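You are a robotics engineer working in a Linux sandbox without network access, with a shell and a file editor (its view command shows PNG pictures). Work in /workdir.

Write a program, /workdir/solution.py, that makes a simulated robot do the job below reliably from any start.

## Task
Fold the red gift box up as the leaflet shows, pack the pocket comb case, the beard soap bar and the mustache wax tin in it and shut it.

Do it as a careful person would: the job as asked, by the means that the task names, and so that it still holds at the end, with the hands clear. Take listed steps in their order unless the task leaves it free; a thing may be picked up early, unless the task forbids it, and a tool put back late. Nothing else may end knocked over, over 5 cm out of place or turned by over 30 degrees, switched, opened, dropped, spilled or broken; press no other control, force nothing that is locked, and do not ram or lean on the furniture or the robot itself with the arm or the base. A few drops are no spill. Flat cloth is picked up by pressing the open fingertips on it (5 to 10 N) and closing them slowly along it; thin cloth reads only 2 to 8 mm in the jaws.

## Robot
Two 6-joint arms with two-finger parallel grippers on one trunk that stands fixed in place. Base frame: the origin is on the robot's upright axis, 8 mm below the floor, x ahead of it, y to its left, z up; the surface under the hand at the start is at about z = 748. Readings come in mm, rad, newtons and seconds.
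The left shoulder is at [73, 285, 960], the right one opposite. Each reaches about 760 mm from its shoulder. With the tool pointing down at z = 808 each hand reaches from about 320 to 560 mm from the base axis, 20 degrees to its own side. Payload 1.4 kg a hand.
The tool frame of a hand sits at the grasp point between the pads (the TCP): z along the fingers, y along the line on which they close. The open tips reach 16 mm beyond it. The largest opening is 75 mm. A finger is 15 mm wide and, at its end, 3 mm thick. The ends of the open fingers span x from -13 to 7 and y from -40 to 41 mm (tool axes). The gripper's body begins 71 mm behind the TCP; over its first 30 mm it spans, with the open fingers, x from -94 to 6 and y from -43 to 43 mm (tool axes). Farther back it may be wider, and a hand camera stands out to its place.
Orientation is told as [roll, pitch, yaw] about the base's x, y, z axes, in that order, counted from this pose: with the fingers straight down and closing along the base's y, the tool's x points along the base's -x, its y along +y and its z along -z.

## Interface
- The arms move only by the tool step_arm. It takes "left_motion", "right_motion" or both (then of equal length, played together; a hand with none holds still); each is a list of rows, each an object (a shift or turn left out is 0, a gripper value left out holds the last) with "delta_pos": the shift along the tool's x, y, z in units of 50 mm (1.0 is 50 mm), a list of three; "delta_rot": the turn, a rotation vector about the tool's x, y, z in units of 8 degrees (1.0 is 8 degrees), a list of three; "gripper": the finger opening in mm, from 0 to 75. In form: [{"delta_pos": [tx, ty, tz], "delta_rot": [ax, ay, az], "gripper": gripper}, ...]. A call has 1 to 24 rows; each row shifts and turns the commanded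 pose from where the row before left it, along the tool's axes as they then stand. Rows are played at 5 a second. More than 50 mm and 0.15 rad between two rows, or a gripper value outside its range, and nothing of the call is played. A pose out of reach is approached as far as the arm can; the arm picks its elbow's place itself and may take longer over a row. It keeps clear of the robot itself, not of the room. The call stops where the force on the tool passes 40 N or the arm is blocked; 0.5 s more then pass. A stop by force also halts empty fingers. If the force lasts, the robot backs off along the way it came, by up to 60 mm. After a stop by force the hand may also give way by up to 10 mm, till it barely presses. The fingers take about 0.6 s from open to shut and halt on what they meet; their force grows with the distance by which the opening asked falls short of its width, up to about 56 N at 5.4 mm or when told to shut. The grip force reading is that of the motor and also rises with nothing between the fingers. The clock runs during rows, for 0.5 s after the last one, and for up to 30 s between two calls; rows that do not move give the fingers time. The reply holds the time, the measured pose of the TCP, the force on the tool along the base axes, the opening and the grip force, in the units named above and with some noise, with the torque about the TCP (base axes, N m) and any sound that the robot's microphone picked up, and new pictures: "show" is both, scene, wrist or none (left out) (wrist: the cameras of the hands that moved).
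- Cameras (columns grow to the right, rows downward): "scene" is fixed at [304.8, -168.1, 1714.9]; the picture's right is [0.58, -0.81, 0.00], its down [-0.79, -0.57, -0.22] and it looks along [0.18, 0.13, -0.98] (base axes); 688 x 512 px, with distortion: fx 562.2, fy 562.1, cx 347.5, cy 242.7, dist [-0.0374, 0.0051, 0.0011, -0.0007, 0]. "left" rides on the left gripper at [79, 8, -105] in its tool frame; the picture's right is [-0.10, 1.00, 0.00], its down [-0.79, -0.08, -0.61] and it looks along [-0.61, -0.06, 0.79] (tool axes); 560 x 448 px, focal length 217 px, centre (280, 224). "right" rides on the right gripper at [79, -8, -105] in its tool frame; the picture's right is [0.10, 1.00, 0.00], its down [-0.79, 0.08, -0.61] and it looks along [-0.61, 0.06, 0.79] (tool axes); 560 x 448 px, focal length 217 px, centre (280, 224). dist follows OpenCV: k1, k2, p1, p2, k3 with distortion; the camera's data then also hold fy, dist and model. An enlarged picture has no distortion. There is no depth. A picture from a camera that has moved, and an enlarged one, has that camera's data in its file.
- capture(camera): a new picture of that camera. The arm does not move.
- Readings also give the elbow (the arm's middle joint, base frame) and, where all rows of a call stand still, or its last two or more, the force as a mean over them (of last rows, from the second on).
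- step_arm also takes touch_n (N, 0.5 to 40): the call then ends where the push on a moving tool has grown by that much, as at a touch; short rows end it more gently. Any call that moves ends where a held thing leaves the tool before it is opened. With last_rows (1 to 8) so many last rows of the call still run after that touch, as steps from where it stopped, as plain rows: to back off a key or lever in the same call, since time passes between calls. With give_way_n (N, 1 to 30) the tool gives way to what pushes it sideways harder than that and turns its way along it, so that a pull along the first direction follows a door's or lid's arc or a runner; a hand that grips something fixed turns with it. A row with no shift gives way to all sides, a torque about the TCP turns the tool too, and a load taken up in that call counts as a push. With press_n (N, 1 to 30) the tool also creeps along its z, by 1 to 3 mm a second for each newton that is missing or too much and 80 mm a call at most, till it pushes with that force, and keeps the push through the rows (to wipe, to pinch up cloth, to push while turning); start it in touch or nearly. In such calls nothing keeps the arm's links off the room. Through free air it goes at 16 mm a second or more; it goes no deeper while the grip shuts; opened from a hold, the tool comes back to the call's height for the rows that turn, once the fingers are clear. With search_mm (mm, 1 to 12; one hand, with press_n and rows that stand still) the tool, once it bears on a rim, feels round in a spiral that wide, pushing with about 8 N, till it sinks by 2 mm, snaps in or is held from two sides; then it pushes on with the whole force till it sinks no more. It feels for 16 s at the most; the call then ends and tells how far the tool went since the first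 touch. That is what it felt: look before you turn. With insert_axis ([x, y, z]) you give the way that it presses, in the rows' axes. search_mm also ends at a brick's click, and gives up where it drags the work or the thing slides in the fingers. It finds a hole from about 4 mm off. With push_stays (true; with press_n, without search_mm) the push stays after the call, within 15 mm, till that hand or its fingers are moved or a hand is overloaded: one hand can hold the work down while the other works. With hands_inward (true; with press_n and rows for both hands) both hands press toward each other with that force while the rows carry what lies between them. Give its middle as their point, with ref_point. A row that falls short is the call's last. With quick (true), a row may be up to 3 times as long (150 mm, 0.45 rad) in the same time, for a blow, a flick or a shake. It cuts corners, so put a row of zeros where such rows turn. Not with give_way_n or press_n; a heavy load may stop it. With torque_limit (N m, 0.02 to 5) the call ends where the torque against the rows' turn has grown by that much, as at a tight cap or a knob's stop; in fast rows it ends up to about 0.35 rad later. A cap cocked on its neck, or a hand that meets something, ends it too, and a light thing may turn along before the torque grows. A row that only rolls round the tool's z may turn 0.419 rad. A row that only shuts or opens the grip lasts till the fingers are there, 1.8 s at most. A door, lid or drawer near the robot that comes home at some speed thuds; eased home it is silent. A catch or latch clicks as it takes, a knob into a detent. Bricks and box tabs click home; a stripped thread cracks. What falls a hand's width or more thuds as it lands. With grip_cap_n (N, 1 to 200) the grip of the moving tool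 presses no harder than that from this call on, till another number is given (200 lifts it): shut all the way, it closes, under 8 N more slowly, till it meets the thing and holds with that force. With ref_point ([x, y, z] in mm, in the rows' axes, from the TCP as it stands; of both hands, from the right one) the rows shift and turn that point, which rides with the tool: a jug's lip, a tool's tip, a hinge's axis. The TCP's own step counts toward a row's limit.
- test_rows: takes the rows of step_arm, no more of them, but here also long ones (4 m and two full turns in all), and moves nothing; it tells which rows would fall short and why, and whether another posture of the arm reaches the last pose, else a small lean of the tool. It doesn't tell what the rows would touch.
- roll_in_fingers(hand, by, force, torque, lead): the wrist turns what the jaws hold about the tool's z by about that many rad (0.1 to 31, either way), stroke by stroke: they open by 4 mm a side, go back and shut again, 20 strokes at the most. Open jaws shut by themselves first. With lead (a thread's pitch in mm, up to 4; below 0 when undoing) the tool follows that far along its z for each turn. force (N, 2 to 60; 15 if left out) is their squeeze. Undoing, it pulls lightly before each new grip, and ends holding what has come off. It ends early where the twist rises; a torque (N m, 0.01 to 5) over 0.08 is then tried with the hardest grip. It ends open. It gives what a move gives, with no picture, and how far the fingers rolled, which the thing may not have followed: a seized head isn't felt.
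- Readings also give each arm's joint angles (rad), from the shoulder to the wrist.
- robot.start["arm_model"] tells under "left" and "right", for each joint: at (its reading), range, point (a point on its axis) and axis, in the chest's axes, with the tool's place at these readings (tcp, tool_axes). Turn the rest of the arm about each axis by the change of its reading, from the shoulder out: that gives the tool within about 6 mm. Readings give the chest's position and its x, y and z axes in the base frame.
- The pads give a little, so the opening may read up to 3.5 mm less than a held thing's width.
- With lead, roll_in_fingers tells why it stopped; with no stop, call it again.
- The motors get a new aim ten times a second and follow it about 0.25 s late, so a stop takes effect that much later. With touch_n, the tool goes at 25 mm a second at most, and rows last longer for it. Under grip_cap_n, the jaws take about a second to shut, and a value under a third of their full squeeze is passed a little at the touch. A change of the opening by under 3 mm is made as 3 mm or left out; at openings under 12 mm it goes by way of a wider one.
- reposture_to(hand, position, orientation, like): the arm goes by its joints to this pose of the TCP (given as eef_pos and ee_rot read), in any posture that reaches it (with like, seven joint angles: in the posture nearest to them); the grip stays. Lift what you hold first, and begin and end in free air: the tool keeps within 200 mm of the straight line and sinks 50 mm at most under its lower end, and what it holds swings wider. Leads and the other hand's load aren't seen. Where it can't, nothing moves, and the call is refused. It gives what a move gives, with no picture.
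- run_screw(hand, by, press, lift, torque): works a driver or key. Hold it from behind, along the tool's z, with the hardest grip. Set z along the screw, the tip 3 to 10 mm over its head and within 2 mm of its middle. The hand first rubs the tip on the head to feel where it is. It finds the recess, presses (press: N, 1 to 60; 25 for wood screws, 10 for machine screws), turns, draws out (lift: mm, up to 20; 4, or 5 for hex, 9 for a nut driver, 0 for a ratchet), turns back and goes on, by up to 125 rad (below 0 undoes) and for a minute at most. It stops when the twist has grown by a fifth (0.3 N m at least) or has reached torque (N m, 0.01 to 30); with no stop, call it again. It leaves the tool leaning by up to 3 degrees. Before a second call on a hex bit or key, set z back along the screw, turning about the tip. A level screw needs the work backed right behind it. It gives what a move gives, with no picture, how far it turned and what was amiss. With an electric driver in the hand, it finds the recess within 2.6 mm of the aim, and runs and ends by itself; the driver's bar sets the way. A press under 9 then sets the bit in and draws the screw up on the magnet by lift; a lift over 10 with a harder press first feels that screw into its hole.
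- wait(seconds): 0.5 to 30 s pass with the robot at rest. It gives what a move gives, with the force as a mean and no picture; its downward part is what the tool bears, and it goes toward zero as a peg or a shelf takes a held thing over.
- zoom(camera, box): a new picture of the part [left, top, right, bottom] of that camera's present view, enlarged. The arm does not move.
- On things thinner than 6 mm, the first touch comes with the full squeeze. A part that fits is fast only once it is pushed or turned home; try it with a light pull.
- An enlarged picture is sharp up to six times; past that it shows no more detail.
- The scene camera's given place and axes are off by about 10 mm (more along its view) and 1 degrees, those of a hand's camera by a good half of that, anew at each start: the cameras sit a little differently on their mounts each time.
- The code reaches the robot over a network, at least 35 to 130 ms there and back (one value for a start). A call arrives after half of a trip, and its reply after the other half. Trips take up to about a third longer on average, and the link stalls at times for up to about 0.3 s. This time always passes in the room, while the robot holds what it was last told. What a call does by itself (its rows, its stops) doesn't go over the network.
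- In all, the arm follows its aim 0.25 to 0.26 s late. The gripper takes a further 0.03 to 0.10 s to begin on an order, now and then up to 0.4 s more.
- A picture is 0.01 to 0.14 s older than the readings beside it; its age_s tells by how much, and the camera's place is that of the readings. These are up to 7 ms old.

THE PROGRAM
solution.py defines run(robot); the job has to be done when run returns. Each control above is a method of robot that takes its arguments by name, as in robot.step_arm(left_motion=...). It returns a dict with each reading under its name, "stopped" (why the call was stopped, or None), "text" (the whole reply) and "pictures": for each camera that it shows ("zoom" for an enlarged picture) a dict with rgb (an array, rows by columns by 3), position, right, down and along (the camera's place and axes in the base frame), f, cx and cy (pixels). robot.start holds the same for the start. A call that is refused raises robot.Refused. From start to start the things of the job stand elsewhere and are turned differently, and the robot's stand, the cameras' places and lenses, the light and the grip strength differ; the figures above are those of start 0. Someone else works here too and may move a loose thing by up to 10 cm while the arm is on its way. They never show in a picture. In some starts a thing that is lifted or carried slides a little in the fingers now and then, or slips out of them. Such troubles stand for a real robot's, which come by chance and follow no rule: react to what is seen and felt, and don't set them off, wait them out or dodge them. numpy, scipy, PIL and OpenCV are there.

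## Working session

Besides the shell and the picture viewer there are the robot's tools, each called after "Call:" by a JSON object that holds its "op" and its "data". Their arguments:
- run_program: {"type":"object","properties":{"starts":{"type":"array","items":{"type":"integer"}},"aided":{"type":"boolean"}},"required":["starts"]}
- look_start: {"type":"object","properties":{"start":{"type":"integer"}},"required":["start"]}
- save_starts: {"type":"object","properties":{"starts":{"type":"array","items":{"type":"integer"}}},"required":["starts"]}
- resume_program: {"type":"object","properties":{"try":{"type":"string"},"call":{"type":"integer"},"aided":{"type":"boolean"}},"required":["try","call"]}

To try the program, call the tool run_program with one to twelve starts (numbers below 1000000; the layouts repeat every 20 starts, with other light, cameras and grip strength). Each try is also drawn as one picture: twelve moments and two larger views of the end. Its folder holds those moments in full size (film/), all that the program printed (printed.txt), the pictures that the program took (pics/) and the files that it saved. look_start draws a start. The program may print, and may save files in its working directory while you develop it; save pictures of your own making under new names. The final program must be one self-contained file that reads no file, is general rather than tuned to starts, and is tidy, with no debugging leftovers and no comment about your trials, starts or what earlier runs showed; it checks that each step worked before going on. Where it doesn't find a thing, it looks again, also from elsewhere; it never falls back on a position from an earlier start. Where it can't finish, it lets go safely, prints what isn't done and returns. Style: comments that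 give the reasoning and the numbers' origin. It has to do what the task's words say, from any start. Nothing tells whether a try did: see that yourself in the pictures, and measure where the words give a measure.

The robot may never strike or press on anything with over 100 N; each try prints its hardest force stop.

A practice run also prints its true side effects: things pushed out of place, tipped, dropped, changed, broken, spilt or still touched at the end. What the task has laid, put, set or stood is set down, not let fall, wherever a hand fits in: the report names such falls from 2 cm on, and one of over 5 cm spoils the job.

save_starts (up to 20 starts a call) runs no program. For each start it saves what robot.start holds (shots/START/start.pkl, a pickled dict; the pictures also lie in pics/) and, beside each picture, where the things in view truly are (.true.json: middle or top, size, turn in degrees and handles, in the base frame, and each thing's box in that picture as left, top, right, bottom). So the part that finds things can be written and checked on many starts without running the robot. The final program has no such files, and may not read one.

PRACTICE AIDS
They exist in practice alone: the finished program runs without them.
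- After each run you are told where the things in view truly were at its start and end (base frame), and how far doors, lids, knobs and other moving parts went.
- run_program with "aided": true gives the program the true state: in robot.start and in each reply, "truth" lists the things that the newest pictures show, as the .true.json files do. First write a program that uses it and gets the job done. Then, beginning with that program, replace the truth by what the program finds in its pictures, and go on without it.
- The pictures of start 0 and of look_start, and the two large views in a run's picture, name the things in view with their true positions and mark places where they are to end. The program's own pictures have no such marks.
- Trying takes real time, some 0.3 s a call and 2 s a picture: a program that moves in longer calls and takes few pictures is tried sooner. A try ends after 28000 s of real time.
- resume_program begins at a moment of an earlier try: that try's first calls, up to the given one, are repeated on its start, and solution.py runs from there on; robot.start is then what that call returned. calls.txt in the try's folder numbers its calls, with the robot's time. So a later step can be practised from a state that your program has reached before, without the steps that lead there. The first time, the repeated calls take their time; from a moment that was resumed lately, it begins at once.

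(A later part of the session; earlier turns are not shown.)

Call:
{"op": "run_program", "data": {"starts": [200,201,203,204,206,208,210,213,218,219,234,235]}}

```text
start 200: the program ran to its end; ended at 2636 s after 1359 calls; force stops 0; side effects: none; picture: runs/161_start200/film.png
truly, at the start (base frame, mm): red gift box middle [396.0, -114.0, 747.0], turned -63.0 degrees; pocket comb case middle [626.0, -272.0, 754.0], turned -112.0 degrees; red gift box inside top [400.0, -112.0, 748.0], turned -63.0 degrees; beard soap bar middle [349.0, -385.0, 755.0], turned 56.0 degrees; mustache wax tin middle [573.0, 156.0, 755.0], turned 122.0 degrees; red gift box left inner wall middle [316.0, 47.0, 747.0], turned to 0.0 degrees (shut 90.0, open 0.0); red gift box left wall top middle [330.0, 19.0, 747.0], turned to 0.0 degrees (shut 90.0, open 0.0); red gift box left outer wall middle [344.0, -9.0, 747.0], turned to -0.0 degrees (shut 90.0, open 0.0); red gift box left front ear middle [272.0, -52.0, 747.0], turned to -0.0 degrees (shut 90.0, open 0.0); red gift box right front ear middle [371.0, -250.0, 747.0], turned to -0.0 degrees (shut 90.0, open 0.0); red gift box front wall middle [320.0, -152.0, 747.0], turned to 0.0 degrees (shut 90.0, open 0.0); red gift box left back ear middle [421.0, 22.0, 747.0], turned to 0.0 degrees (shut 90.0, open 0.0); red gift box right outer wall middle [448.0, -219.0, 747.0], turned to -0.0 degrees (shut 90.0, open 0.0); red gift box right wall top middle [462.0, -247.0, 747.0], turned to 0.0 degrees (shut 90.0, open 0.0); red gift box right inner wall middle [476.0, -274.0, 747.0], turned to 0.0 degrees (shut 90.0, open 0.0); red gift box back wall middle [472.0, -76.0, 747.0], turned to -0.0 degrees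 (shut 90.0, open 0.0)
truly, at the end (base frame, mm): red gift box middle [401.0, 3.0, 747.0], turned -92.0 degrees; pocket comb case middle [381.0, -9.0, 756.0], turned -98.0 degrees; red gift box inside top [405.0, 3.0, 748.0], turned -92.0 degrees; mustache wax tin middle [431.0, 47.0, 764.0], turned -155.0 degrees; red gift box left wall top middle [405.0, 89.0, 805.0], turned to 96.2 degrees (shut 90.0, open 0.0); red gift box right wall top middle [397.0, -83.0, 805.0], turned to 96.4 degrees (shut 90.0, open 0.0); red gift box left front ear middle [373.0, 90.0, 774.0], turned to 89.5 degrees (shut 90.0, open 0.0); red gift box left outer wall middle [405.0, 91.0, 776.0], turned to 89.6 degrees (shut 90.0, open 0.0); red gift box left inner wall middle [405.0, 86.0, 776.0], turned to 83.9 degrees (shut 90.0, open 0.0); red gift box left lid wing middle [404.0, 81.0, 781.0], turned to 94.1 degrees (shut 90.0, open 0.0); red gift box right outer wall middle [397.0, -86.0, 776.0], turned to 89.6 degrees (shut 90.0, open 0.0); red gift box right inner wall middle [398.0, -81.0, 776.0], turned to 83.5 degrees (shut 90.0, open 0.0); red gift box right lid wing middle [397.0, -76.0, 781.0], turned to 93.7 degrees (shut 90.0, open 0.0); red gift box left back ear middle [435.0, 87.0, 774.0], turned to 89.8 degrees (shut 90.0, open 0.0); red gift box right back ear middle [428.0, -85.0, 774.0], turned to 89.5 degrees (shut 90.0, open 0.0); red gift box lid middle [401.0, 3.0, 803.0], turned to 91.1 degrees (shut 90.0, open 0.0)
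truly, parts that move: red gift box left inner wall turns from 90 (shut) to 0 (open) degrees: 0 at the start, -0.5 to 105.9 on the way, 83.9 at the end; red gift box left wall top turns from 90 (shut) to 0 (open) degrees: 0 at the start, -1.2 to 101.8 on the way, 96.2 at the end; red gift box left outer wall turns from 90 (shut) to 0 (open) degrees: -0 at the start, -0.1 to 90.5 on the way, 89.6 at the end; red gift box left front ear turns from 90 (shut) to 0 (open) degrees: -0 at the start, -27.5 to 156.9 on the way, 89.5 at the end; red gift box right front ear turns from 90 (shut) to 0 (open) degrees: -0 at the start, -28.9 to 156.9 on the way, 89.5 at the end; red gift box front wall turns from 90 (shut) to 0 (open) degrees: 0 at the start, 0 to 152.7 on the way, 89.4 at the end; red gift box left back ear turns from 90 (shut) to 0 (open) degrees: 0 at the start, -27.7 to 161.3 on the way, 89.8 at the end; red gift box right outer wall turns from 90 (shut) to 0 (open) degrees: -0 at the start, -4.7 to 90.5 on the way, 89.6 at the end
move the wax tin aside: stopped in row 8 (left hand): the held thing left the tool; the commanded pose is now the measured one
The box is folded, packed and shut.

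start 201: the program ran to its end; ended at 1834 s after 1059 calls; force stops 0; side effects: none; picture: runs/161_start201/film.png
truly, at the start (base frame, mm): red gift box middle [290.0, -95.0, 737.0], turned -98.0 degrees; pocket comb case middle [489.0, -337.0, 744.0], turned -169.0 degrees; red gift box inside top [294.0, -96.0, 738.0], turned -98.0 degrees; beard soap bar middle [489.0, -420.0, 745.0], turned 154.0 degrees; mustache wax tin middle [392.0, 210.0, 745.0], turned 49.0 degrees; red gift box left outer wall middle [307.0, 21.0, 737.0], turned to -0.0 degrees (shut 90.0, open 0.0); red gift box left wall top middle [311.0, 52.0, 737.0], turned to 0.0 degrees (shut 90.0, open 0.0); red gift box left front ear middle [223.0, 26.0, 737.0], turned to -0.0 degrees (shut 90.0, open 0.0); red gift box left inner wall middle [315.0, 83.0, 737.0], turned to 0.0 degrees (shut 90.0, open 0.0); red gift box left back ear middle [388.0, 2.0, 737.0], turned to 0.0 degrees (shut 90.0, open 0.0); red gift box right inner wall middle [265.0, -273.0, 737.0], turned to 0.0 degrees (shut 90.0, open 0.0); red gift box front wall middle [206.0, -84.0, 737.0], turned to 0.0 degrees (shut 90.0, open 0.0); red gift box right wall top middle [269.0, -243.0, 737.0], turned to 0.0 degrees (shut 90.0, open 0.0); red gift box right back ear middle [357.0, -216.0, 737.0], turned to 0.0 degrees (shut 90.0, open 0.0); red gift box right outer wall middle [274.0, -212.0, 737.0], turned to -0.0 degrees (shut 90.0, open 0.0); red gift box back wall middle [374.0, -107.0, 737.0], turned to -0.0 degrees (shut 90.0, open 0.0)
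truly, at the end (base frame, mm): red gift box middle [396.0, 7.0, 737.0], turned -91.0 degrees; pocket comb case middle [378.0, -8.0, 746.0], turned -93.0 degrees; red gift box inside top [400.0, 7.0, 738.0], turned -91.0 degrees; mustache wax tin middle [421.0, 52.0, 747.0], turned 136.0 degrees; red gift box left wall top middle [398.0, 93.0, 795.0], turned to 96.5 degrees (shut 90.0, open 0.0); red gift box right wall top middle [395.0, -79.0, 795.0], turned to 95.7 degrees (shut 90.0, open 0.0); red gift box left front ear middle [366.0, 94.0, 765.0], turned to 89.5 degrees (shut 90.0, open 0.0); red gift box left outer wall middle [398.0, 96.0, 766.0], turned to 89.6 degrees (shut 90.0, open 0.0); red gift box left lid wing middle [397.0, 87.0, 771.0], turned to 89.5 degrees (shut 90.0, open 0.0); red gift box left inner wall middle [398.0, 91.0, 766.0], turned to 83.6 degrees (shut 90.0, open 0.0); red gift box right outer wall middle [395.0, -81.0, 766.0], turned to 89.6 degrees (shut 90.0, open 0.0); red gift box right lid wing middle [394.0, -72.0, 771.0], turned to 91.5 degrees (shut 90.0, open 0.0); red gift box left back ear middle [429.0, 93.0, 764.0], turned to 89.5 degrees (shut 90.0, open 0.0); red gift box right back ear middle [426.0, -79.0, 764.0], turned to 89.5 degrees (shut 90.0, open 0.0); red gift box lid middle [396.0, 7.0, 793.0], turned to 91.1 degrees (shut 90.0, open 0.0); red gift box front wall middle [340.0, 8.0, 766.0], turned to 89.3 degrees (shut 90.0, open 0.0)
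truly, parts that move: red gift box left outer wall turns from 90 (shut) to 0 (open) degrees: -0 at the start, -0.2 to 90.5 on the way, 89.6 at the end; red gift box left wall top turns from 90 (shut) to 0 (open) degrees: 0 at the start, -0.4 to 103.3 on the way, 96.5 at the end; red gift box left front ear turns from 90 (shut) to 0 (open) degrees: -0 at the start, -27.1 to 156.2 on the way, 89.5 at the end; red gift box left inner wall turns from 90 (shut) to 0 (open) degrees: 0 at the start, 0 to 106.5 on the way, 83.6 at the end; red gift box left back ear turns from 90 (shut) to 0 (open) degrees: 0 at the start, -27.6 to 156.6 on the way, 89.5 at the end; red gift box right inner wall turns from 90 (shut) to 0 (open) degrees: 0 at the start, 0 to 108.5 on the way, 84.2 at the end; red gift box front wall turns from 90 (shut) to 0 (open) degrees: 0 at the start, 0 to 151.9 on the way, 89.3 at the end; red gift box right wall top turns from 90 (shut) to 0 (open) degrees: 0 at the start, -0.7 to 103.6 on the way, 95.7 at the end
The box is folded, packed and shut.

start 203: the program ran to its end; ended at 2012 s after 1232 calls; force stops 0; side effects: none; picture: runs/161_start203/film.png
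truly, at the start (base frame, mm): red gift box middle [444.0, 45.0, 739.0], turned 85.0 degrees; pocket comb case middle [342.0, -272.0, 746.0], turned 20.0 degrees; red gift box inside top [440.0, 46.0, 740.0], turned 85.0 degrees; beard soap bar middle [234.0, -167.0, 747.0], turned -73.0 degrees; mustache wax tin middle [283.0, 230.0, 747.0], turned 34.0 degrees; red gift box lid middle [276.0, 61.0, 739.0], turned to -0.0 degrees (shut 90.0, open 0.0); red gift box tuck flap middle [195.0, 68.0, 739.0], turned to -0.0 degrees (shut 90.0, open 0.0); red gift box right lid wing middle [283.0, 162.0, 739.0], turned to 0.0 degrees (shut 90.0, open 0.0); red gift box back wall middle [359.0, 53.0, 739.0], turned to -0.0 degrees (shut 90.0, open 0.0); red gift box left lid wing middle [265.0, -41.0, 739.0], turned to 0.0 degrees (shut 90.0, open 0.0); red gift box right back ear middle [371.0, 163.0, 739.0], turned to 0.0 degrees (shut 90.0, open 0.0); red gift box left back ear middle [351.0, -57.0, 739.0], turned to 0.0 degrees (shut 90.0, open 0.0); red gift box left inner wall middle [428.0, -134.0, 739.0], turned to 0.0 degrees (shut 90.0, open 0.0); red gift box left wall top middle [430.0, -103.0, 739.0], turned to 0.0 degrees (shut 90.0, open 0.0); red gift box left outer wall middle [433.0, -72.0, 739.0], turned to -0.0 degrees (shut 90.0, open 0.0); red gift box right outer wall middle [455.0, 162.0, 739.0], turned to -0.0 degrees (shut 90.0, open 0.0)
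truly, at the end (base frame, mm): red gift box middle [386.0, 2.0, 739.0], turned -90.0 degrees; red gift box inside top [390.0, 2.0, 740.0], turned -90.0 degrees; mustache wax tin middle [401.0, 45.0, 749.0], turned 124.0 degrees; red gift box left wall top middle [385.0, 88.0, 797.0], turned to 96.0 degrees (shut 90.0, open 0.0); red gift box right wall top middle [386.0, -85.0, 797.0], turned to 95.0 degrees (shut 90.0, open 0.0); red gift box left front ear middle [354.0, 88.0, 767.0], turned to 89.5 degrees (shut 90.0, open 0.0); red gift box left outer wall middle [385.0, 90.0, 768.0], turned to 89.6 degrees (shut 90.0, open 0.0); red gift box right front ear middle [355.0, -85.0, 767.0], turned to 89.5 degrees (shut 90.0, open 0.0); red gift box left inner wall middle [385.0, 85.0, 768.0], turned to 83.9 degrees (shut 90.0, open 0.0); red gift box right outer wall middle [386.0, -87.0, 768.0], turned to 89.6 degrees (shut 90.0, open 0.0); red gift box right inner wall middle [386.0, -82.0, 768.0], turned to 84.2 degrees (shut 90.0, open 0.0); red gift box right lid wing middle [385.0, -77.0, 773.0], turned to 93.3 degrees (shut 90.0, open 0.0); red gift box left back ear middle [416.0, 88.0, 766.0], turned to 89.5 degrees (shut 90.0, open 0.0); red gift box right back ear middle [417.0, -84.0, 766.0], turned to 89.5 degrees (shut 90.0, open 0.0); red gift box lid middle [386.0, 2.0, 795.0], turned to 91.1 degrees (shut 90.0, open 0.0); red gift box front wall middle [329.0, 1.0, 768.0], turned to 89.4 degrees (shut 90.0, open 0.0)
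truly, parts that move: red gift box lid turns from 90 (shut) to 0 (open) degrees: -0 at the start, -4.2 to 91.1 on the way, 91.1 at the end; red gift box tuck flap turns from 90 (shut) to 0 (open) degrees: -0 at the start, -1.3 to 133.9 on the way, 88.5 at the end; red gift box right lid wing turns from 90 (shut) to 0 (open) degrees: 0 at the start, 0 to 157.7 on the way, 93.3 at the end; red gift box back wall turns from 90 (shut) to 0 (open) degrees: -0 at the start, -0 to 152.4 on the way, 91 at the end; red gift box left lid wing turns from 90 (shut) to 0 (open) degrees: 0 at the start, -0.1 to 156.3 on the way, 92.4 at the end; red gift box right back ear turns from 90 (shut) to 0 (open) degrees: 0 at the start, -28.8 to 156.8 on the way, 89.5 at the end; red gift box left back ear turns from 90 (shut) to 0 (open) degrees: 0 at the start, -27.6 to 157.5 on the way, 89.5 at the end; red gift box left inner wall turns from 90 (shut) to 0 (open) degrees: 0 at the start, 0 to 96.1 on the way, 83.9 at the end
move the soap bar aside: the soap bar had to be drawn within reach
The box is folded, packed and shut.

start 204: the program ran to its end; ended at 1932 s after 1172 calls; force stops 0; side effects: none; picture: runs/161_start204/film.png
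truly, at the start (base frame, mm): red gift box middle [353.0, -10.0, 737.0], turned -66.0 degrees; pocket comb case middle [558.0, -299.0, 744.0], turned 145.0 degrees; red gift box inside top [357.0, -9.0, 738.0], turned -66.0 degrees; beard soap bar middle [425.0, -281.0, 746.0], turned 122.0 degrees; mustache wax tin middle [389.0, 324.0, 745.0], turned -144.0 degrees; red gift box left wall top middle [292.0, 125.0, 737.0], turned to 0.0 degrees (shut 90.0, open 0.0); red gift box left outer wall middle [305.0, 97.0, 737.0], turned to -0.0 degrees (shut 90.0, open 0.0); red gift box left inner wall middle [279.0, 153.0, 737.0], turned to 0.0 degrees (shut 90.0, open 0.0); red gift box left back ear middle [384.0, 125.0, 737.0], turned to 0.0 degrees (shut 90.0, open 0.0); red gift box left front ear middle [232.0, 56.0, 737.0], turned to -0.0 degrees (shut 90.0, open 0.0); red gift box left lid wing middle [467.0, 153.0, 737.0], turned to 0.0 degrees (shut 90.0, open 0.0); red gift box back wall middle [431.0, 25.0, 737.0], turned to -0.0 degrees (shut 90.0, open 0.0); red gift box front wall middle [276.0, -45.0, 737.0], turned to 0.0 degrees (shut 90.0, open 0.0); red gift box lid middle [507.0, 59.0, 737.0], turned to -0.0 degrees (shut 90.0, open 0.0); red gift box right back ear middle [475.0, -77.0, 737.0], turned to 0.0 degrees (shut 90.0, open 0.0); red gift box right outer wall middle [402.0, -117.0, 737.0], turned to -0.0 degrees (shut 90.0, open 0.0)
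truly, at the end (base frame, mm): red gift box middle [400.0, 0.0, 737.0], turned -90.0 degrees; pocket comb case middle [383.0, -16.0, 746.0], turned -83.0 degrees; red gift box inside top [404.0, 0.0, 738.0], turned -90.0 degrees; mustache wax tin middle [417.0, 47.0, 747.0], turned -82.0 degrees; red gift box left wall top middle [400.0, 86.0, 795.0], turned to 96.3 degrees (shut 90.0, open 0.0); red gift box right wall top middle [400.0, -87.0, 795.0], turned to 95.6 degrees (shut 90.0, open 0.0); red gift box left front ear middle [368.0, 86.0, 765.0], turned to 89.5 degrees (shut 90.0, open 0.0); red gift box left outer wall middle [400.0, 88.0, 766.0], turned to 89.6 degrees (shut 90.0, open 0.0); red gift box left lid wing middle [399.0, 80.0, 772.0], turned to 90.0 degrees (shut 90.0, open 0.0); red gift box left inner wall middle [400.0, 83.0, 766.0], turned to 83.9 degrees (shut 90.0, open 0.0); red gift box right outer wall middle [400.0, -89.0, 766.0], turned to 89.6 degrees (shut 90.0, open 0.0); red gift box right inner wall middle [400.0, -84.0, 766.0], turned to 84.2 degrees (shut 90.0, open 0.0); red gift box right lid wing middle [399.0, -79.0, 772.0], turned to 93.5 degrees (shut 90.0, open 0.0); red gift box left back ear middle [431.0, 86.0, 764.0], turned to 89.6 degrees (shut 90.0, open 0.0); red gift box right back ear middle [431.0, -86.0, 764.0], turned to 89.5 degrees (shut 90.0, open 0.0); red gift box lid middle [400.0, 0.0, 794.0], turned to 90.5 degrees (shut 90.0, open 0.0)
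truly, parts that move: red gift box left wall top turns from 90 (shut) to 0 (open) degrees: 0 at the start, -0.6 to 103.3 on the way, 96.3 at the end; red gift box left outer wall turns from 90 (shut) to 0 (open) degrees: -0 at the start, -0 to 90.5 on the way, 89.6 at the end; red gift box left inner wall turns from 90 (shut) to 0 (open) degrees: 0 at the start, -0.5 to 110.1 on the way, 83.9 at the end; red gift box left back ear turns from 90 (shut) to 0 (open) degrees: 0 at the start, -27.5 to 160.1 on the way, 89.6 at the end; red gift box left front ear turns from 90 (shut) to 0 (open) degrees: -0 at the start, -27.5 to 154.3 on the way, 89.5 at the end; red gift box left lid wing turns from 90 (shut) to 0 (open) degrees: 0 at the start, -0.2 to 152.3 on the way, 90 at the end; red gift box back wall turns from 90 (shut) to 0 (open) degrees: -0 at the start, -0 to 152.6 on the way, 91.1 at the end; red gift box front wall turns from 90 (shut) to 0 (open) degrees: 0 at the start, 0 to 152.7 on the way, 89.3 at the end
The box is folded, packed and shut.

start 206: the program ran to its end; ended at 1991 s after 1198 calls; force stops 0; side effects: none; picture: runs/161_start206/film.png
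truly, at the start (base frame, mm): red gift box middle [292.0, -52.0, 732.0], turned -46.0 degrees; pocket comb case middle [551.0, -173.0, 739.0], turned 141.0 degrees; red gift box inside top [295.0, -49.0, 733.0], turned -46.0 degrees; beard soap bar middle [529.0, -365.0, 740.0], turned -5.0 degrees; mustache wax tin middle [248.0, 356.0, 740.0], turned -156.0 degrees; red gift box right front ear middle [309.0, -190.0, 732.0], turned to -0.0 degrees (shut 90.0, open 0.0); red gift box left back ear middle [276.0, 85.0, 732.0], turned to 0.0 degrees (shut 90.0, open 0.0); red gift box left outer wall middle [211.0, 33.0, 732.0], turned to -0.0 degrees (shut 90.0, open 0.0); red gift box left wall top middle [189.0, 55.0, 732.0], turned to 0.0 degrees (shut 90.0, open 0.0); red gift box left inner wall middle [168.0, 77.0, 732.0], turned to 0.0 degrees (shut 90.0, open 0.0); red gift box left lid wing middle [345.0, 139.0, 732.0], turned to 0.0 degrees (shut 90.0, open 0.0); red gift box right wall top middle [396.0, -159.0, 732.0], turned to 0.0 degrees (shut 90.0, open 0.0); red gift box right inner wall middle [417.0, -182.0, 732.0], turned to 0.0 degrees (shut 90.0, open 0.0); red gift box right outer wall middle [374.0, -137.0, 732.0], turned to -0.0 degrees (shut 90.0, open 0.0); red gift box back wall middle [354.0, 7.0, 732.0], turned to -0.0 degrees (shut 90.0, open 0.0); red gift box front wall middle [231.0, -111.0, 732.0], turned to 0.0 degrees (shut 90.0, open 0.0)
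truly, at the end (base frame, mm): red gift box middle [390.0, -2.0, 732.0], turned -90.0 degrees; pocket comb case middle [374.0, -11.0, 741.0], turned -90.0 degrees; red gift box inside top [394.0, -2.0, 733.0], turned -90.0 degrees; red gift box left wall top middle [390.0, 84.0, 789.0], turned to 96.1 degrees (shut 90.0, open 0.0); red gift box right wall top middle [389.0, -88.0, 789.0], turned to 95.6 degrees (shut 90.0, open 0.0); red gift box left outer wall middle [390.0, 86.0, 761.0], turned to 89.6 degrees (shut 90.0, open 0.0); red gift box right outer wall middle [389.0, -91.0, 761.0], turned to 89.6 degrees (shut 90.0, open 0.0); red gift box left inner wall middle [390.0, 81.0, 761.0], turned to 83.3 degrees (shut 90.0, open 0.0); red gift box left lid wing middle [389.0, 76.0, 766.0], turned to 95.1 degrees (shut 90.0, open 0.0); red gift box right inner wall middle [389.0, -86.0, 761.0], turned to 84.1 degrees (shut 90.0, open 0.0); red gift box right lid wing middle [388.0, -81.0, 766.0], turned to 92.4 degrees (shut 90.0, open 0.0); red gift box left back ear middle [421.0, 84.0, 758.0], turned to 90.0 degrees (shut 90.0, open 0.0); red gift box right back ear middle [420.0, -88.0, 758.0], turned to 89.5 degrees (shut 90.0, open 0.0); red gift box lid middle [390.0, -2.0, 788.0], turned to 90.9 degrees (shut 90.0, open 0.0); red gift box front wall middle [333.0, -2.0, 760.0], turned to 89.2 degrees (shut 90.0, open 0.0); red gift box tuck flap middle [335.0, -2.0, 759.0], turned to 88.7 degrees (shut 90.0, open 0.0)
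truly, parts that move: red gift box right front ear turns from 90 (shut) to 0 (open) degrees: -0 at the start, -38 to 157 on the way, 89.5 at the end; red gift box left back ear turns from 90 (shut) to 0 (open) degrees: 0 at the start, -27.6 to 160.2 on the way, 90 at the end; red gift box left outer wall turns from 90 (shut) to 0 (open) degrees: -0 at the start, -0 to 90.5 on the way, 89.6 at the end; red gift box left wall top turns from 90 (shut) to 0 (open) degrees: 0 at the start, -1.1 to 103 on the way, 96.1 at the end; red gift box left inner wall turns from 90 (shut) to 0 (open) degrees: 0 at the start, 0 to 98.7 on the way, 83.3 at the end; red gift box left lid wing turns from 90 (shut) to 0 (open) degrees: 0 at the start, -0.1 to 160.8 on the way, 95.1 at the end; red gift box right wall top turns from 90 (shut) to 0 (open) degrees: 0 at the start, -0.2 to 103.3 on the way, 95.6 at the end; red gift box right inner wall turns from 90 (shut) to 0 (open) degrees: 0 at the start, 0 to 109.1 on the way, 84.1 at the end
pack the wax tin: the wax tin had to be drawn within reach
The box is folded, packed and shut.

start 208: the program ran to its end; ended at 2196 s after 1294 calls; force stops 0; side effects: none; picture: runs/161_start208/film.png
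truly, at the start (base frame, mm): red gift box middle [429.0, -61.0, 744.0], turned -110.0 degrees; pocket comb case middle [557.0, -470.0, 751.0], turned -111.0 degrees; red gift box inside top [433.0, -62.0, 745.0], turned -110.0 degrees; beard soap bar middle [263.0, -482.0, 753.0], turned 108.0 degrees; mustache wax tin middle [470.0, 219.0, 752.0], turned 149.0 degrees; red gift box right inner wall middle [369.0, -230.0, 744.0], turned to 0.0 degrees (shut 90.0, open 0.0); red gift box right wall top middle [379.0, -201.0, 744.0], turned to 0.0 degrees (shut 90.0, open 0.0); red gift box front wall middle [349.0, -33.0, 744.0], turned to 0.0 degrees (shut 90.0, open 0.0); red gift box left front ear middle [387.0, 71.0, 744.0], turned to -0.0 degrees (shut 90.0, open 0.0); red gift box right front ear middle [313.0, -137.0, 744.0], turned to -0.0 degrees (shut 90.0, open 0.0); red gift box right outer wall middle [390.0, -172.0, 744.0], turned to -0.0 degrees (shut 90.0, open 0.0); red gift box right back ear middle [470.0, -193.0, 744.0], turned to 0.0 degrees (shut 90.0, open 0.0); red gift box left outer wall middle [468.0, 50.0, 744.0], turned to -0.0 degrees (shut 90.0, open 0.0); red gift box left wall top middle [479.0, 79.0, 744.0], turned to 0.0 degrees (shut 90.0, open 0.0); red gift box left inner wall middle [489.0, 108.0, 744.0], turned to 0.0 degrees (shut 90.0, open 0.0); red gift box right lid wing middle [555.0, -214.0, 744.0], turned to 0.0 degrees (shut 90.0, open 0.0)
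truly, at the end (base frame, mm): red gift box middle [398.0, -4.0, 744.0], turned -91.0 degrees; red gift box inside top [402.0, -4.0, 745.0], turned -91.0 degrees; mustache wax tin middle [428.0, 45.0, 754.0], turned -112.0 degrees; red gift box left wall top middle [400.0, 82.0, 802.0], turned to 96.2 degrees (shut 90.0, open 0.0); red gift box right wall top middle [396.0, -90.0, 802.0], turned to 95.6 degrees (shut 90.0, open 0.0); red gift box left front ear middle [368.0, 83.0, 772.0], turned to 89.5 degrees (shut 90.0, open 0.0); red gift box left outer wall middle [400.0, 85.0, 773.0], turned to 89.6 degrees (shut 90.0, open 0.0); red gift box left inner wall middle [400.0, 80.0, 773.0], turned to 84.0 degrees (shut 90.0, open 0.0); red gift box right outer wall middle [396.0, -92.0, 773.0], turned to 89.6 degrees (shut 90.0, open 0.0); red gift box right lid wing middle [395.0, -83.0, 778.0], turned to 91.8 degrees (shut 90.0, open 0.0); red gift box right back ear middle [426.0, -91.0, 771.0], turned to 89.5 degrees (shut 90.0, open 0.0); red gift box lid middle [398.0, -4.0, 800.0], turned to 91.0 degrees (shut 90.0, open 0.0); red gift box front wall middle [342.0, -2.0, 773.0], turned to 89.3 degrees (shut 90.0, open 0.0); red gift box tuck flap middle [344.0, -2.0, 772.0], turned to 88.5 degrees (shut 90.0, open 0.0); red gift box back wall middle [453.0, -5.0, 773.0], turned to 91.1 degrees (shut 90.0, open 0.0)
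truly, parts that move: red gift box right inner wall turns from 90 (shut) to 0 (open) degrees: 0 at the start, 0 to 106.7 on the way, 84.3 at the end; red gift box right wall top turns from 90 (shut) to 0 (open) degrees: 0 at the start, -1 to 103.4 on the way, 95.6 at the end; red gift box front wall turns from 90 (shut) to 0 (open) degrees: 0 at the start, 0 to 155 on the way, 89.3 at the end; red gift box left front ear turns from 90 (shut) to 0 (open) degrees: -0 at the start, -37.1 to 156.1 on the way, 89.5 at the end; red gift box right front ear turns from 90 (shut) to 0 (open) degrees: -0 at the start, -38.3 to 155.4 on the way, 89.5 at the end; red gift box right outer wall turns from 90 (shut) to 0 (open) degrees: -0 at the start, -0.2 to 90.5 on the way, 89.6 at the end; red gift box right back ear turns from 90 (shut) to 0 (open) degrees: 0 at the start, -27.6 to 161.3 on the way, 89.5 at the end; red gift box left outer wall turns from 90 (shut) to 0 (open) degrees: -0 at the start, -0 to 90.5 on the way, 89.6 at the end
pack the comb case: the comb case had to be drawn within reach
pack the comb case: the comb case had to be drawn within reach
pack the soap bar: stopped in row 4 (right hand): the held thing left the tool; the commanded pose is now the measured one
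The box is folded, packed and shut.

start 210: the program ran to its end; ended at 2782 s after 1406 calls; force stops 0; side effects: none; picture: runs/161_start210/film.png
truly, at the start (base frame, mm): red gift box middle [346.0, 60.0, 738.0], turned -110.0 degrees; pocket comb case middle [451.0, -203.0, 745.0], turned -157.0 degrees; red gift box inside top [350.0, 59.0, 739.0], turned -110.0 degrees; beard soap bar middle [345.0, -346.0, 747.0], turned -72.0 degrees; mustache wax tin middle [405.0, 336.0, 746.0], turned -1.0 degrees; red gift box front wall middle [267.0, 89.0, 738.0], turned to 0.0 degrees (shut 90.0, open 0.0); red gift box left front ear middle [306.0, 193.0, 738.0], turned to -0.0 degrees (shut 90.0, open 0.0); red gift box left outer wall middle [387.0, 171.0, 738.0], turned to -0.0 degrees (shut 90.0, open 0.0); red gift box left wall top middle [398.0, 200.0, 738.0], turned to 0.0 degrees (shut 90.0, open 0.0); red gift box left inner wall middle [408.0, 229.0, 738.0], turned to 0.0 degrees (shut 90.0, open 0.0); red gift box back wall middle [426.0, 31.0, 738.0], turned to -0.0 degrees (shut 90.0, open 0.0); red gift box left back ear middle [463.0, 135.0, 738.0], turned to 0.0 degrees (shut 90.0, open 0.0); red gift box right front ear middle [230.0, -15.0, 738.0], turned to -0.0 degrees (shut 90.0, open 0.0); red gift box right outer wall middle [306.0, -50.0, 738.0], turned to -0.0 degrees (shut 90.0, open 0.0); red gift box right inner wall middle [285.0, -108.0, 738.0], turned to 0.0 degrees (shut 90.0, open 0.0); red gift box right wall top middle [295.0, -79.0, 738.0], turned to 0.0 degrees (shut 90.0, open 0.0)
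truly, at the end (base frame, mm): red gift box middle [400.0, -2.0, 738.0], turned -89.0 degrees; pocket comb case middle [381.0, -13.0, 747.0], turned -88.0 degrees; red gift box inside top [404.0, -2.0, 739.0], turned -89.0 degrees; mustache wax tin middle [423.0, 43.0, 748.0], turned 60.0 degrees; red gift box right wall top middle [401.0, -88.0, 796.0], turned to 95.4 degrees (shut 90.0, open 0.0); red gift box left wall top middle [399.0, 85.0, 796.0], turned to 95.4 degrees (shut 90.0, open 0.0); red gift box right outer wall middle [401.0, -90.0, 767.0], turned to 89.6 degrees (shut 90.0, open 0.0); red gift box left front ear middle [367.0, 84.0, 766.0], turned to 89.5 degrees (shut 90.0, open 0.0); red gift box right lid wing middle [400.0, -81.0, 773.0], turned to 90.9 degrees (shut 90.0, open 0.0); red gift box right inner wall middle [401.0, -85.0, 767.0], turned to 84.1 degrees (shut 90.0, open 0.0); red gift box left outer wall middle [399.0, 87.0, 767.0], turned to 89.6 degrees (shut 90.0, open 0.0); red gift box left lid wing middle [398.0, 78.0, 773.0], turned to 90.4 degrees (shut 90.0, open 0.0); red gift box left inner wall middle [399.0, 82.0, 767.0], turned to 83.9 degrees (shut 90.0, open 0.0); red gift box right back ear middle [432.0, -87.0, 765.0], turned to 89.5 degrees (shut 90.0, open 0.0); red gift box left back ear middle [430.0, 85.0, 765.0], turned to 89.5 degrees (shut 90.0, open 0.0); red gift box lid middle [400.0, -2.0, 794.0], turned to 90.7 degrees (shut 90.0, open 0.0)
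truly, parts that move: red gift box front wall turns from 90 (shut) to 0 (open) degrees: 0 at the start, 0 to 151.9 on the way, 89.5 at the end; red gift box left front ear turns from 90 (shut) to 0 (open) degrees: -0 at the start, -27 to 157.3 on the way, 89.5 at the end; red gift box left outer wall turns from 90 (shut) to 0 (open) degrees: -0 at the start, -0.1 to 90.5 on the way, 89.6 at the end; red gift box left wall top turns from 90 (shut) to 0 (open) degrees: 0 at the start, -1.4 to 99.5 on the way, 95.4 at the end; red gift box left inner wall turns from 90 (shut) to 0 (open) degrees: 0 at the start, 0 to 100.9 on the way, 83.9 at the end; red gift box back wall turns from 90 (shut) to 0 (open) degrees: -0 at the start, -0 to 152.4 on the way, 90.9 at the end; red gift box left back ear turns from 90 (shut) to 0 (open) degrees: 0 at the start, -27.6 to 156.1 on the way, 89.5 at the end; red gift box right front ear turns from 90 (shut) to 0 (open) degrees: -0 at the start, -27.6 to 155.8 on the way, 89.5 at the end
The box is folded, packed and shut.

start 213: the program ran to its end; ended at 2028 s after 1169 calls; force stops 0; side effects: none; picture: runs/161_start213/film.png
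truly, at the start (base frame, mm): red gift box middle [328.0, 72.0, 742.0], turned -101.0 degrees; pocket comb case middle [502.0, -202.0, 749.0], turned 141.0 degrees; red gift box inside top [331.0, 71.0, 743.0], turned -101.0 degrees; beard soap bar middle [301.0, -310.0, 751.0], turned 112.0 degrees; mustache wax tin middle [292.0, 377.0, 750.0], turned 29.0 degrees; red gift box right inner wall middle [295.0, -104.0, 742.0], turned to 0.0 degrees (shut 90.0, open 0.0); red gift box right wall top middle [300.0, -74.0, 742.0], turned to 0.0 degrees (shut 90.0, open 0.0); red gift box right back ear middle [389.0, -52.0, 742.0], turned to 0.0 degrees (shut 90.0, open 0.0); red gift box left front ear middle [266.0, 196.0, 742.0], turned to -0.0 degrees (shut 90.0, open 0.0); red gift box left outer wall middle [349.0, 188.0, 742.0], turned to -0.0 degrees (shut 90.0, open 0.0); red gift box right outer wall middle [306.0, -43.0, 742.0], turned to -0.0 degrees (shut 90.0, open 0.0); red gift box front wall middle [244.0, 88.0, 742.0], turned to 0.0 degrees (shut 90.0, open 0.0); red gift box left wall top middle [355.0, 218.0, 742.0], turned to 0.0 degrees (shut 90.0, open 0.0); red gift box left inner wall middle [360.0, 249.0, 742.0], turned to 0.0 degrees (shut 90.0, open 0.0); red gift box right lid wing middle [477.0, -59.0, 742.0], turned to 0.0 degrees (shut 90.0, open 0.0); red gift box left back ear middle [430.0, 165.0, 742.0], turned to 0.0 degrees (shut 90.0, open 0.0)
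truly, at the end (base frame, mm): red gift box middle [392.0, 2.0, 742.0], turned -91.0 degrees; pocket comb case middle [373.0, -11.0, 751.0], turned -93.0 degrees; red gift box inside top [396.0, 1.0, 743.0], turned -91.0 degrees; mustache wax tin middle [418.0, 46.0, 752.0], turned -66.0 degrees; red gift box left wall top middle [393.0, 88.0, 800.0], turned to 96.1 degrees (shut 90.0, open 0.0); red gift box left front ear middle [361.0, 88.0, 770.0], turned to 89.6 degrees (shut 90.0, open 0.0); red gift box right wall top middle [390.0, -85.0, 800.0], turned to 96.4 degrees (shut 90.0, open 0.0); red gift box left outer wall middle [393.0, 90.0, 771.0], turned to 89.6 degrees (shut 90.0, open 0.0); red gift box left lid wing middle [392.0, 81.0, 776.0], turned to 90.3 degrees (shut 90.0, open 0.0); red gift box left inner wall middle [393.0, 85.0, 771.0], turned to 84.0 degrees (shut 90.0, open 0.0); red gift box right outer wall middle [390.0, -87.0, 771.0], turned to 89.6 degrees (shut 90.0, open 0.0); red gift box right inner wall middle [390.0, -82.0, 771.0], turned to 83.5 degrees (shut 90.0, open 0.0); red gift box right lid wing middle [390.0, -77.0, 777.0], turned to 92.9 degrees (shut 90.0, open 0.0); red gift box left back ear middle [424.0, 87.0, 769.0], turned to 89.9 degrees (shut 90.0, open 0.0); red gift box right back ear middle [421.0, -85.0, 769.0], turned to 89.5 degrees (shut 90.0, open 0.0); red gift box lid middle [392.0, 2.0, 798.0], turned to 91.1 degrees (shut 90.0, open 0.0)
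truly, parts that move: red gift box right inner wall turns from 90 (shut) to 0 (open) degrees: 0 at the start, -0.3 to 108.7 on the way, 83.5 at the end; red gift box right wall top turns from 90 (shut) to 0 (open) degrees: 0 at the start, -0.5 to 103.4 on the way, 96.4 at the end; red gift box right back ear turns from 90 (shut) to 0 (open) degrees: 0 at the start, -27.6 to 158 on the way, 89.5 at the end; red gift box left front ear turns from 90 (shut) to 0 (open) degrees: -0 at the start, -35.6 to 157.3 on the way, 89.6 at the end; red gift box left outer wall turns from 90 (shut) to 0 (open) degrees: -0 at the start, -0.3 to 90.5 on the way, 89.6 at the end; red gift box right outer wall turns from 90 (shut) to 0 (open) degrees: -0 at the start, -2.5 to 90.5 on the way, 89.6 at the end; red gift box front wall turns from 90 (shut) to 0 (open) degrees: 0 at the start, 0 to 154.4 on the way, 89.4 at the end; red gift box left wall top turns from 90 (shut) to 0 (open) degrees: 0 at the start, -0.9 to 103 on the way, 96.1 at the end
move the comb case aside: stopped in row 6 (right hand): the held thing left the tool; the commanded pose is now the measured one
The box is folded, packed and shut.

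start 218: the program ran to its end; ended at 1964 s after 1144 calls; force stops 0; side effects: none; picture: runs/161_start218/film.png
truly, at the start (base frame, mm): red gift box middle [350.0, -30.0, 741.0], turned -68.0 degrees; pocket comb case middle [590.0, -249.0, 748.0], turned 133.0 degrees; red gift box inside top [354.0, -29.0, 742.0], turned -68.0 degrees; beard soap bar middle [295.0, -218.0, 750.0], turned -118.0 degrees; mustache wax tin middle [449.0, 312.0, 749.0], turned 2.0 degrees; red gift box left front ear middle [232.0, 42.0, 741.0], turned to -0.0 degrees (shut 90.0, open 0.0); red gift box left outer wall middle [307.0, 79.0, 741.0], turned to -0.0 degrees (shut 90.0, open 0.0); red gift box left wall top middle [295.0, 108.0, 741.0], turned to -0.0 degrees (shut 90.0, open 0.0); red gift box left inner wall middle [283.0, 137.0, 741.0], turned to 0.0 degrees (shut 90.0, open 0.0); red gift box right front ear middle [314.0, -164.0, 741.0], turned to -0.0 degrees (shut 90.0, open 0.0); red gift box front wall middle [272.0, -62.0, 741.0], turned to -0.0 degrees (shut 90.0, open 0.0); red gift box left back ear middle [387.0, 104.0, 741.0], turned to 0.0 degrees (shut 90.0, open 0.0); red gift box right outer wall middle [394.0, -139.0, 741.0], turned to -0.0 degrees (shut 90.0, open 0.0); red gift box right wall top middle [406.0, -168.0, 741.0], turned to 0.0 degrees (shut 90.0, open 0.0); red gift box right inner wall middle [417.0, -197.0, 741.0], turned to 0.0 degrees (shut 90.0, open 0.0); red gift box back wall middle [429.0, 2.0, 741.0], turned to -0.0 degrees (shut 90.0, open 0.0)
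truly, at the end (base frame, mm): red gift box middle [385.0, -7.0, 741.0], turned -93.0 degrees; pocket comb case middle [372.0, -26.0, 750.0], turned -90.0 degrees; red gift box inside top [389.0, -8.0, 742.0], turned -93.0 degrees; mustache wax tin middle [411.0, 39.0, 751.0], turned 60.0 degrees; red gift box left wall top middle [390.0, 79.0, 798.0], turned to 96.4 degrees (shut 90.0, open 0.0); red gift box right wall top middle [381.0, -94.0, 798.0], turned to 95.7 degrees (shut 90.0, open 0.0); red gift box left outer wall middle [390.0, 81.0, 770.0], turned to 89.6 degrees (shut 90.0, open 0.0); red gift box left inner wall middle [390.0, 76.0, 770.0], turned to 83.8 degrees (shut 90.0, open 0.0); red gift box left lid wing middle [389.0, 72.0, 775.0], turned to 92.0 degrees (shut 90.0, open 0.0); red gift box right outer wall middle [381.0, -96.0, 770.0], turned to 89.6 degrees (shut 90.0, open 0.0); red gift box right lid wing middle [380.0, -87.0, 775.0], turned to 91.3 degrees (shut 90.0, open 0.0); red gift box right inner wall middle [381.0, -91.0, 770.0], turned to 84.0 degrees (shut 90.0, open 0.0); red gift box left back ear middle [421.0, 77.0, 768.0], turned to 89.5 degrees (shut 90.0, open 0.0); red gift box right back ear middle [412.0, -95.0, 768.0], turned to 89.5 degrees (shut 90.0, open 0.0); red gift box lid middle [385.0, -7.0, 797.0], turned to 91.0 degrees (shut 90.0, open 0.0); red gift box front wall middle [329.0, -4.0, 769.0], turned to 89.3 degrees (shut 90.0, open 0.0)
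truly, parts that move: red gift box left front ear turns from 90 (shut) to 0 (open) degrees: -0 at the start, -29 to 157.5 on the way, 89.5 at the end; red gift box left outer wall turns from 90 (shut) to 0 (open) degrees: -0 at the start, -0.1 to 90.5 on the way, 89.6 at the end; red gift box left wall top turns from 90 (shut) to 0 (open) degrees: -0 at the start, -1.5 to 102.7 on the way, 96.4 at the end; red gift box left inner wall turns from 90 (shut) to 0 (open) degrees: 0 at the start, 0 to 109.4 on the way, 83.8 at the end; red gift box right front ear turns from 90 (shut) to 0 (open) degrees: -0 at the start, -31.2 to 157.4 on the way, 89.5 at the end; red gift box front wall turns from 90 (shut) to 0 (open) degrees: -0 at the start, -0 to 153.4 on the way, 89.3 at the end; red gift box left back ear turns from 90 (shut) to 0 (open) degrees: 0 at the start, -27.6 to 160.8 on the way, 89.5 at the end; red gift box right outer wall turns from 90 (shut) to 0 (open) degrees: -0 at the start, -0.3 to 90.5 on the way, 89.6 at the end
The box is folded, packed and shut.

start 219: the program ran to its end; ended at 1995 s after 1159 calls; force stops 0; side effects: none; picture: runs/161_start219/film.png
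truly, at the start (base frame, mm): red gift box middle [467.0, -38.0, 736.0], turned -26.0 degrees; pocket comb case middle [472.0, -350.0, 743.0], turned 34.0 degrees; red gift box inside top [468.0, -34.0, 737.0], turned -26.0 degrees; beard soap bar middle [339.0, -330.0, 745.0], turned -79.0 degrees; mustache wax tin middle [354.0, 196.0, 744.0], turned -78.0 degrees; red gift box left inner wall middle [305.0, 41.0, 736.0], turned to 0.0 degrees (shut 90.0, open 0.0); red gift box left wall top middle [333.0, 28.0, 736.0], turned to 0.0 degrees (shut 90.0, open 0.0); red gift box left back ear middle [404.0, 86.0, 736.0], turned to 0.0 degrees (shut 90.0, open 0.0); red gift box left outer wall middle [361.0, 14.0, 736.0], turned to -0.0 degrees (shut 90.0, open 0.0); red gift box left lid wing middle [450.0, 160.0, 736.0], turned to 0.0 degrees (shut 90.0, open 0.0); red gift box left front ear middle [331.0, -64.0, 736.0], turned to -0.0 degrees (shut 90.0, open 0.0); red gift box back wall middle [504.0, 39.0, 736.0], turned to -0.0 degrees (shut 90.0, open 0.0); red gift box lid middle [541.0, 114.0, 736.0], turned to -0.0 degrees (shut 90.0, open 0.0); red gift box front wall middle [429.0, -114.0, 736.0], turned to 0.0 degrees (shut 90.0, open 0.0); red gift box tuck flap middle [576.0, 187.0, 736.0], turned to -0.0 degrees (shut 90.0, open 0.0); red gift box right back ear middle [603.0, -11.0, 736.0], turned to 0.0 degrees (shut 90.0, open 0.0)
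truly, at the end (base frame, mm): red gift box middle [397.0, -4.0, 736.0], turned -93.0 degrees; red gift box inside top [401.0, -4.0, 737.0], turned -93.0 degrees; mustache wax tin middle [429.0, 40.0, 746.0], turned -17.0 degrees; red gift box left wall top middle [402.0, 82.0, 794.0], turned to 96.2 degrees (shut 90.0, open 0.0); red gift box right wall top middle [392.0, -90.0, 794.0], turned to 95.6 degrees (shut 90.0, open 0.0); red gift box left front ear middle [370.0, 84.0, 764.0], turned to 89.6 degrees (shut 90.0, open 0.0); red gift box right front ear middle [361.0, -88.0, 764.0], turned to 89.5 degrees (shut 90.0, open 0.0); red gift box left outer wall middle [402.0, 85.0, 766.0], turned to 89.6 degrees (shut 90.0, open 0.0); red gift box right outer wall middle [392.0, -92.0, 766.0], turned to 89.6 degrees (shut 90.0, open 0.0); red gift box left lid wing middle [401.0, 75.0, 771.0], turned to 91.6 degrees (shut 90.0, open 0.0); red gift box left inner wall middle [402.0, 80.0, 765.0], turned to 84.0 degrees (shut 90.0, open 0.0); red gift box right inner wall middle [393.0, -87.0, 766.0], turned to 84.2 degrees (shut 90.0, open 0.0); red gift box right lid wing middle [392.0, -82.0, 771.0], turned to 94.3 degrees (shut 90.0, open 0.0); red gift box left back ear middle [433.0, 80.0, 763.0], turned to 89.8 degrees (shut 90.0, open 0.0); red gift box front wall middle [341.0, -1.0, 765.0], turned to 89.4 degrees (shut 90.0, open 0.0); red gift box lid middle [397.0, -4.0, 792.0], turned to 91.1 degrees (shut 90.0, open 0.0)
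truly, parts that move: red gift box left inner wall turns from 90 (shut) to 0 (open) degrees: 0 at the start, 0 to 105.7 on the way, 84 at the end; red gift box left wall top turns from 90 (shut) to 0 (open) degrees: 0 at the start, -1 to 103.2 on the way, 96.2 at the end; red gift box left back ear turns from 90 (shut) to 0 (open) degrees: 0 at the start, -27.9 to 161.4 on the way, 89.8 at the end; red gift box left outer wall turns from 90 (shut) to 0 (open) degrees: -0 at the start, -0.1 to 90.5 on the way, 89.6 at the end; red gift box left lid wing turns from 90 (shut) to 0 (open) degrees: 0 at the start, -0.2 to 154.9 on the way, 91.6 at the end; red gift box left front ear turns from 90 (shut) to 0 (open) degrees: -0 at the start, -29 to 155.7 on the way, 89.6 at the end; red gift box back wall turns from 90 (shut) to 0 (open) degrees: -0 at the start, -0 to 152.8 on the way, 91 at the end; red gift box lid turns from 90 (shut) to 0 (open) degrees: -0 at the start, -4.1 to 91.1 on the way, 91.1 at the end
The box is folded, packed and shut.

start 234: the program ran to its end; ended at 2072 s after 1198 calls; force stops 0; side effects: none; picture: runs/161_start234/film.png
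truly, at the start (base frame, mm): red gift box middle [298.0, -159.0, 745.0], turned -97.0 degrees; pocket comb case middle [478.0, -444.0, 752.0], turned 73.0 degrees; red gift box inside top [302.0, -160.0, 746.0], turned -97.0 degrees; beard soap bar middle [292.0, -422.0, 754.0], turned 68.0 degrees; mustache wax tin middle [326.0, 195.0, 753.0], turned -111.0 degrees; red gift box left outer wall middle [311.0, -42.0, 745.0], turned to -0.0 degrees (shut 90.0, open 0.0); red gift box left wall top middle [315.0, -11.0, 745.0], turned to 0.0 degrees (shut 90.0, open 0.0); red gift box left front ear middle [228.0, -40.0, 745.0], turned to -0.0 degrees (shut 90.0, open 0.0); red gift box left inner wall middle [318.0, 19.0, 745.0], turned to 0.0 degrees (shut 90.0, open 0.0); red gift box left back ear middle [393.0, -59.0, 745.0], turned to 0.0 degrees (shut 90.0, open 0.0); red gift box front wall middle [214.0, -149.0, 745.0], turned to 0.0 degrees (shut 90.0, open 0.0); red gift box right inner wall middle [278.0, -338.0, 745.0], turned to 0.0 degrees (shut 90.0, open 0.0); red gift box back wall middle [383.0, -169.0, 745.0], turned to -0.0 degrees (shut 90.0, open 0.0); red gift box right wall top middle [281.0, -307.0, 745.0], turned to 0.0 degrees (shut 90.0, open 0.0); red gift box right outer wall middle [285.0, -276.0, 745.0], turned to -0.0 degrees (shut 90.0, open 0.0); red gift box right back ear middle [368.0, -278.0, 745.0], turned to 0.0 degrees (shut 90.0, open 0.0)
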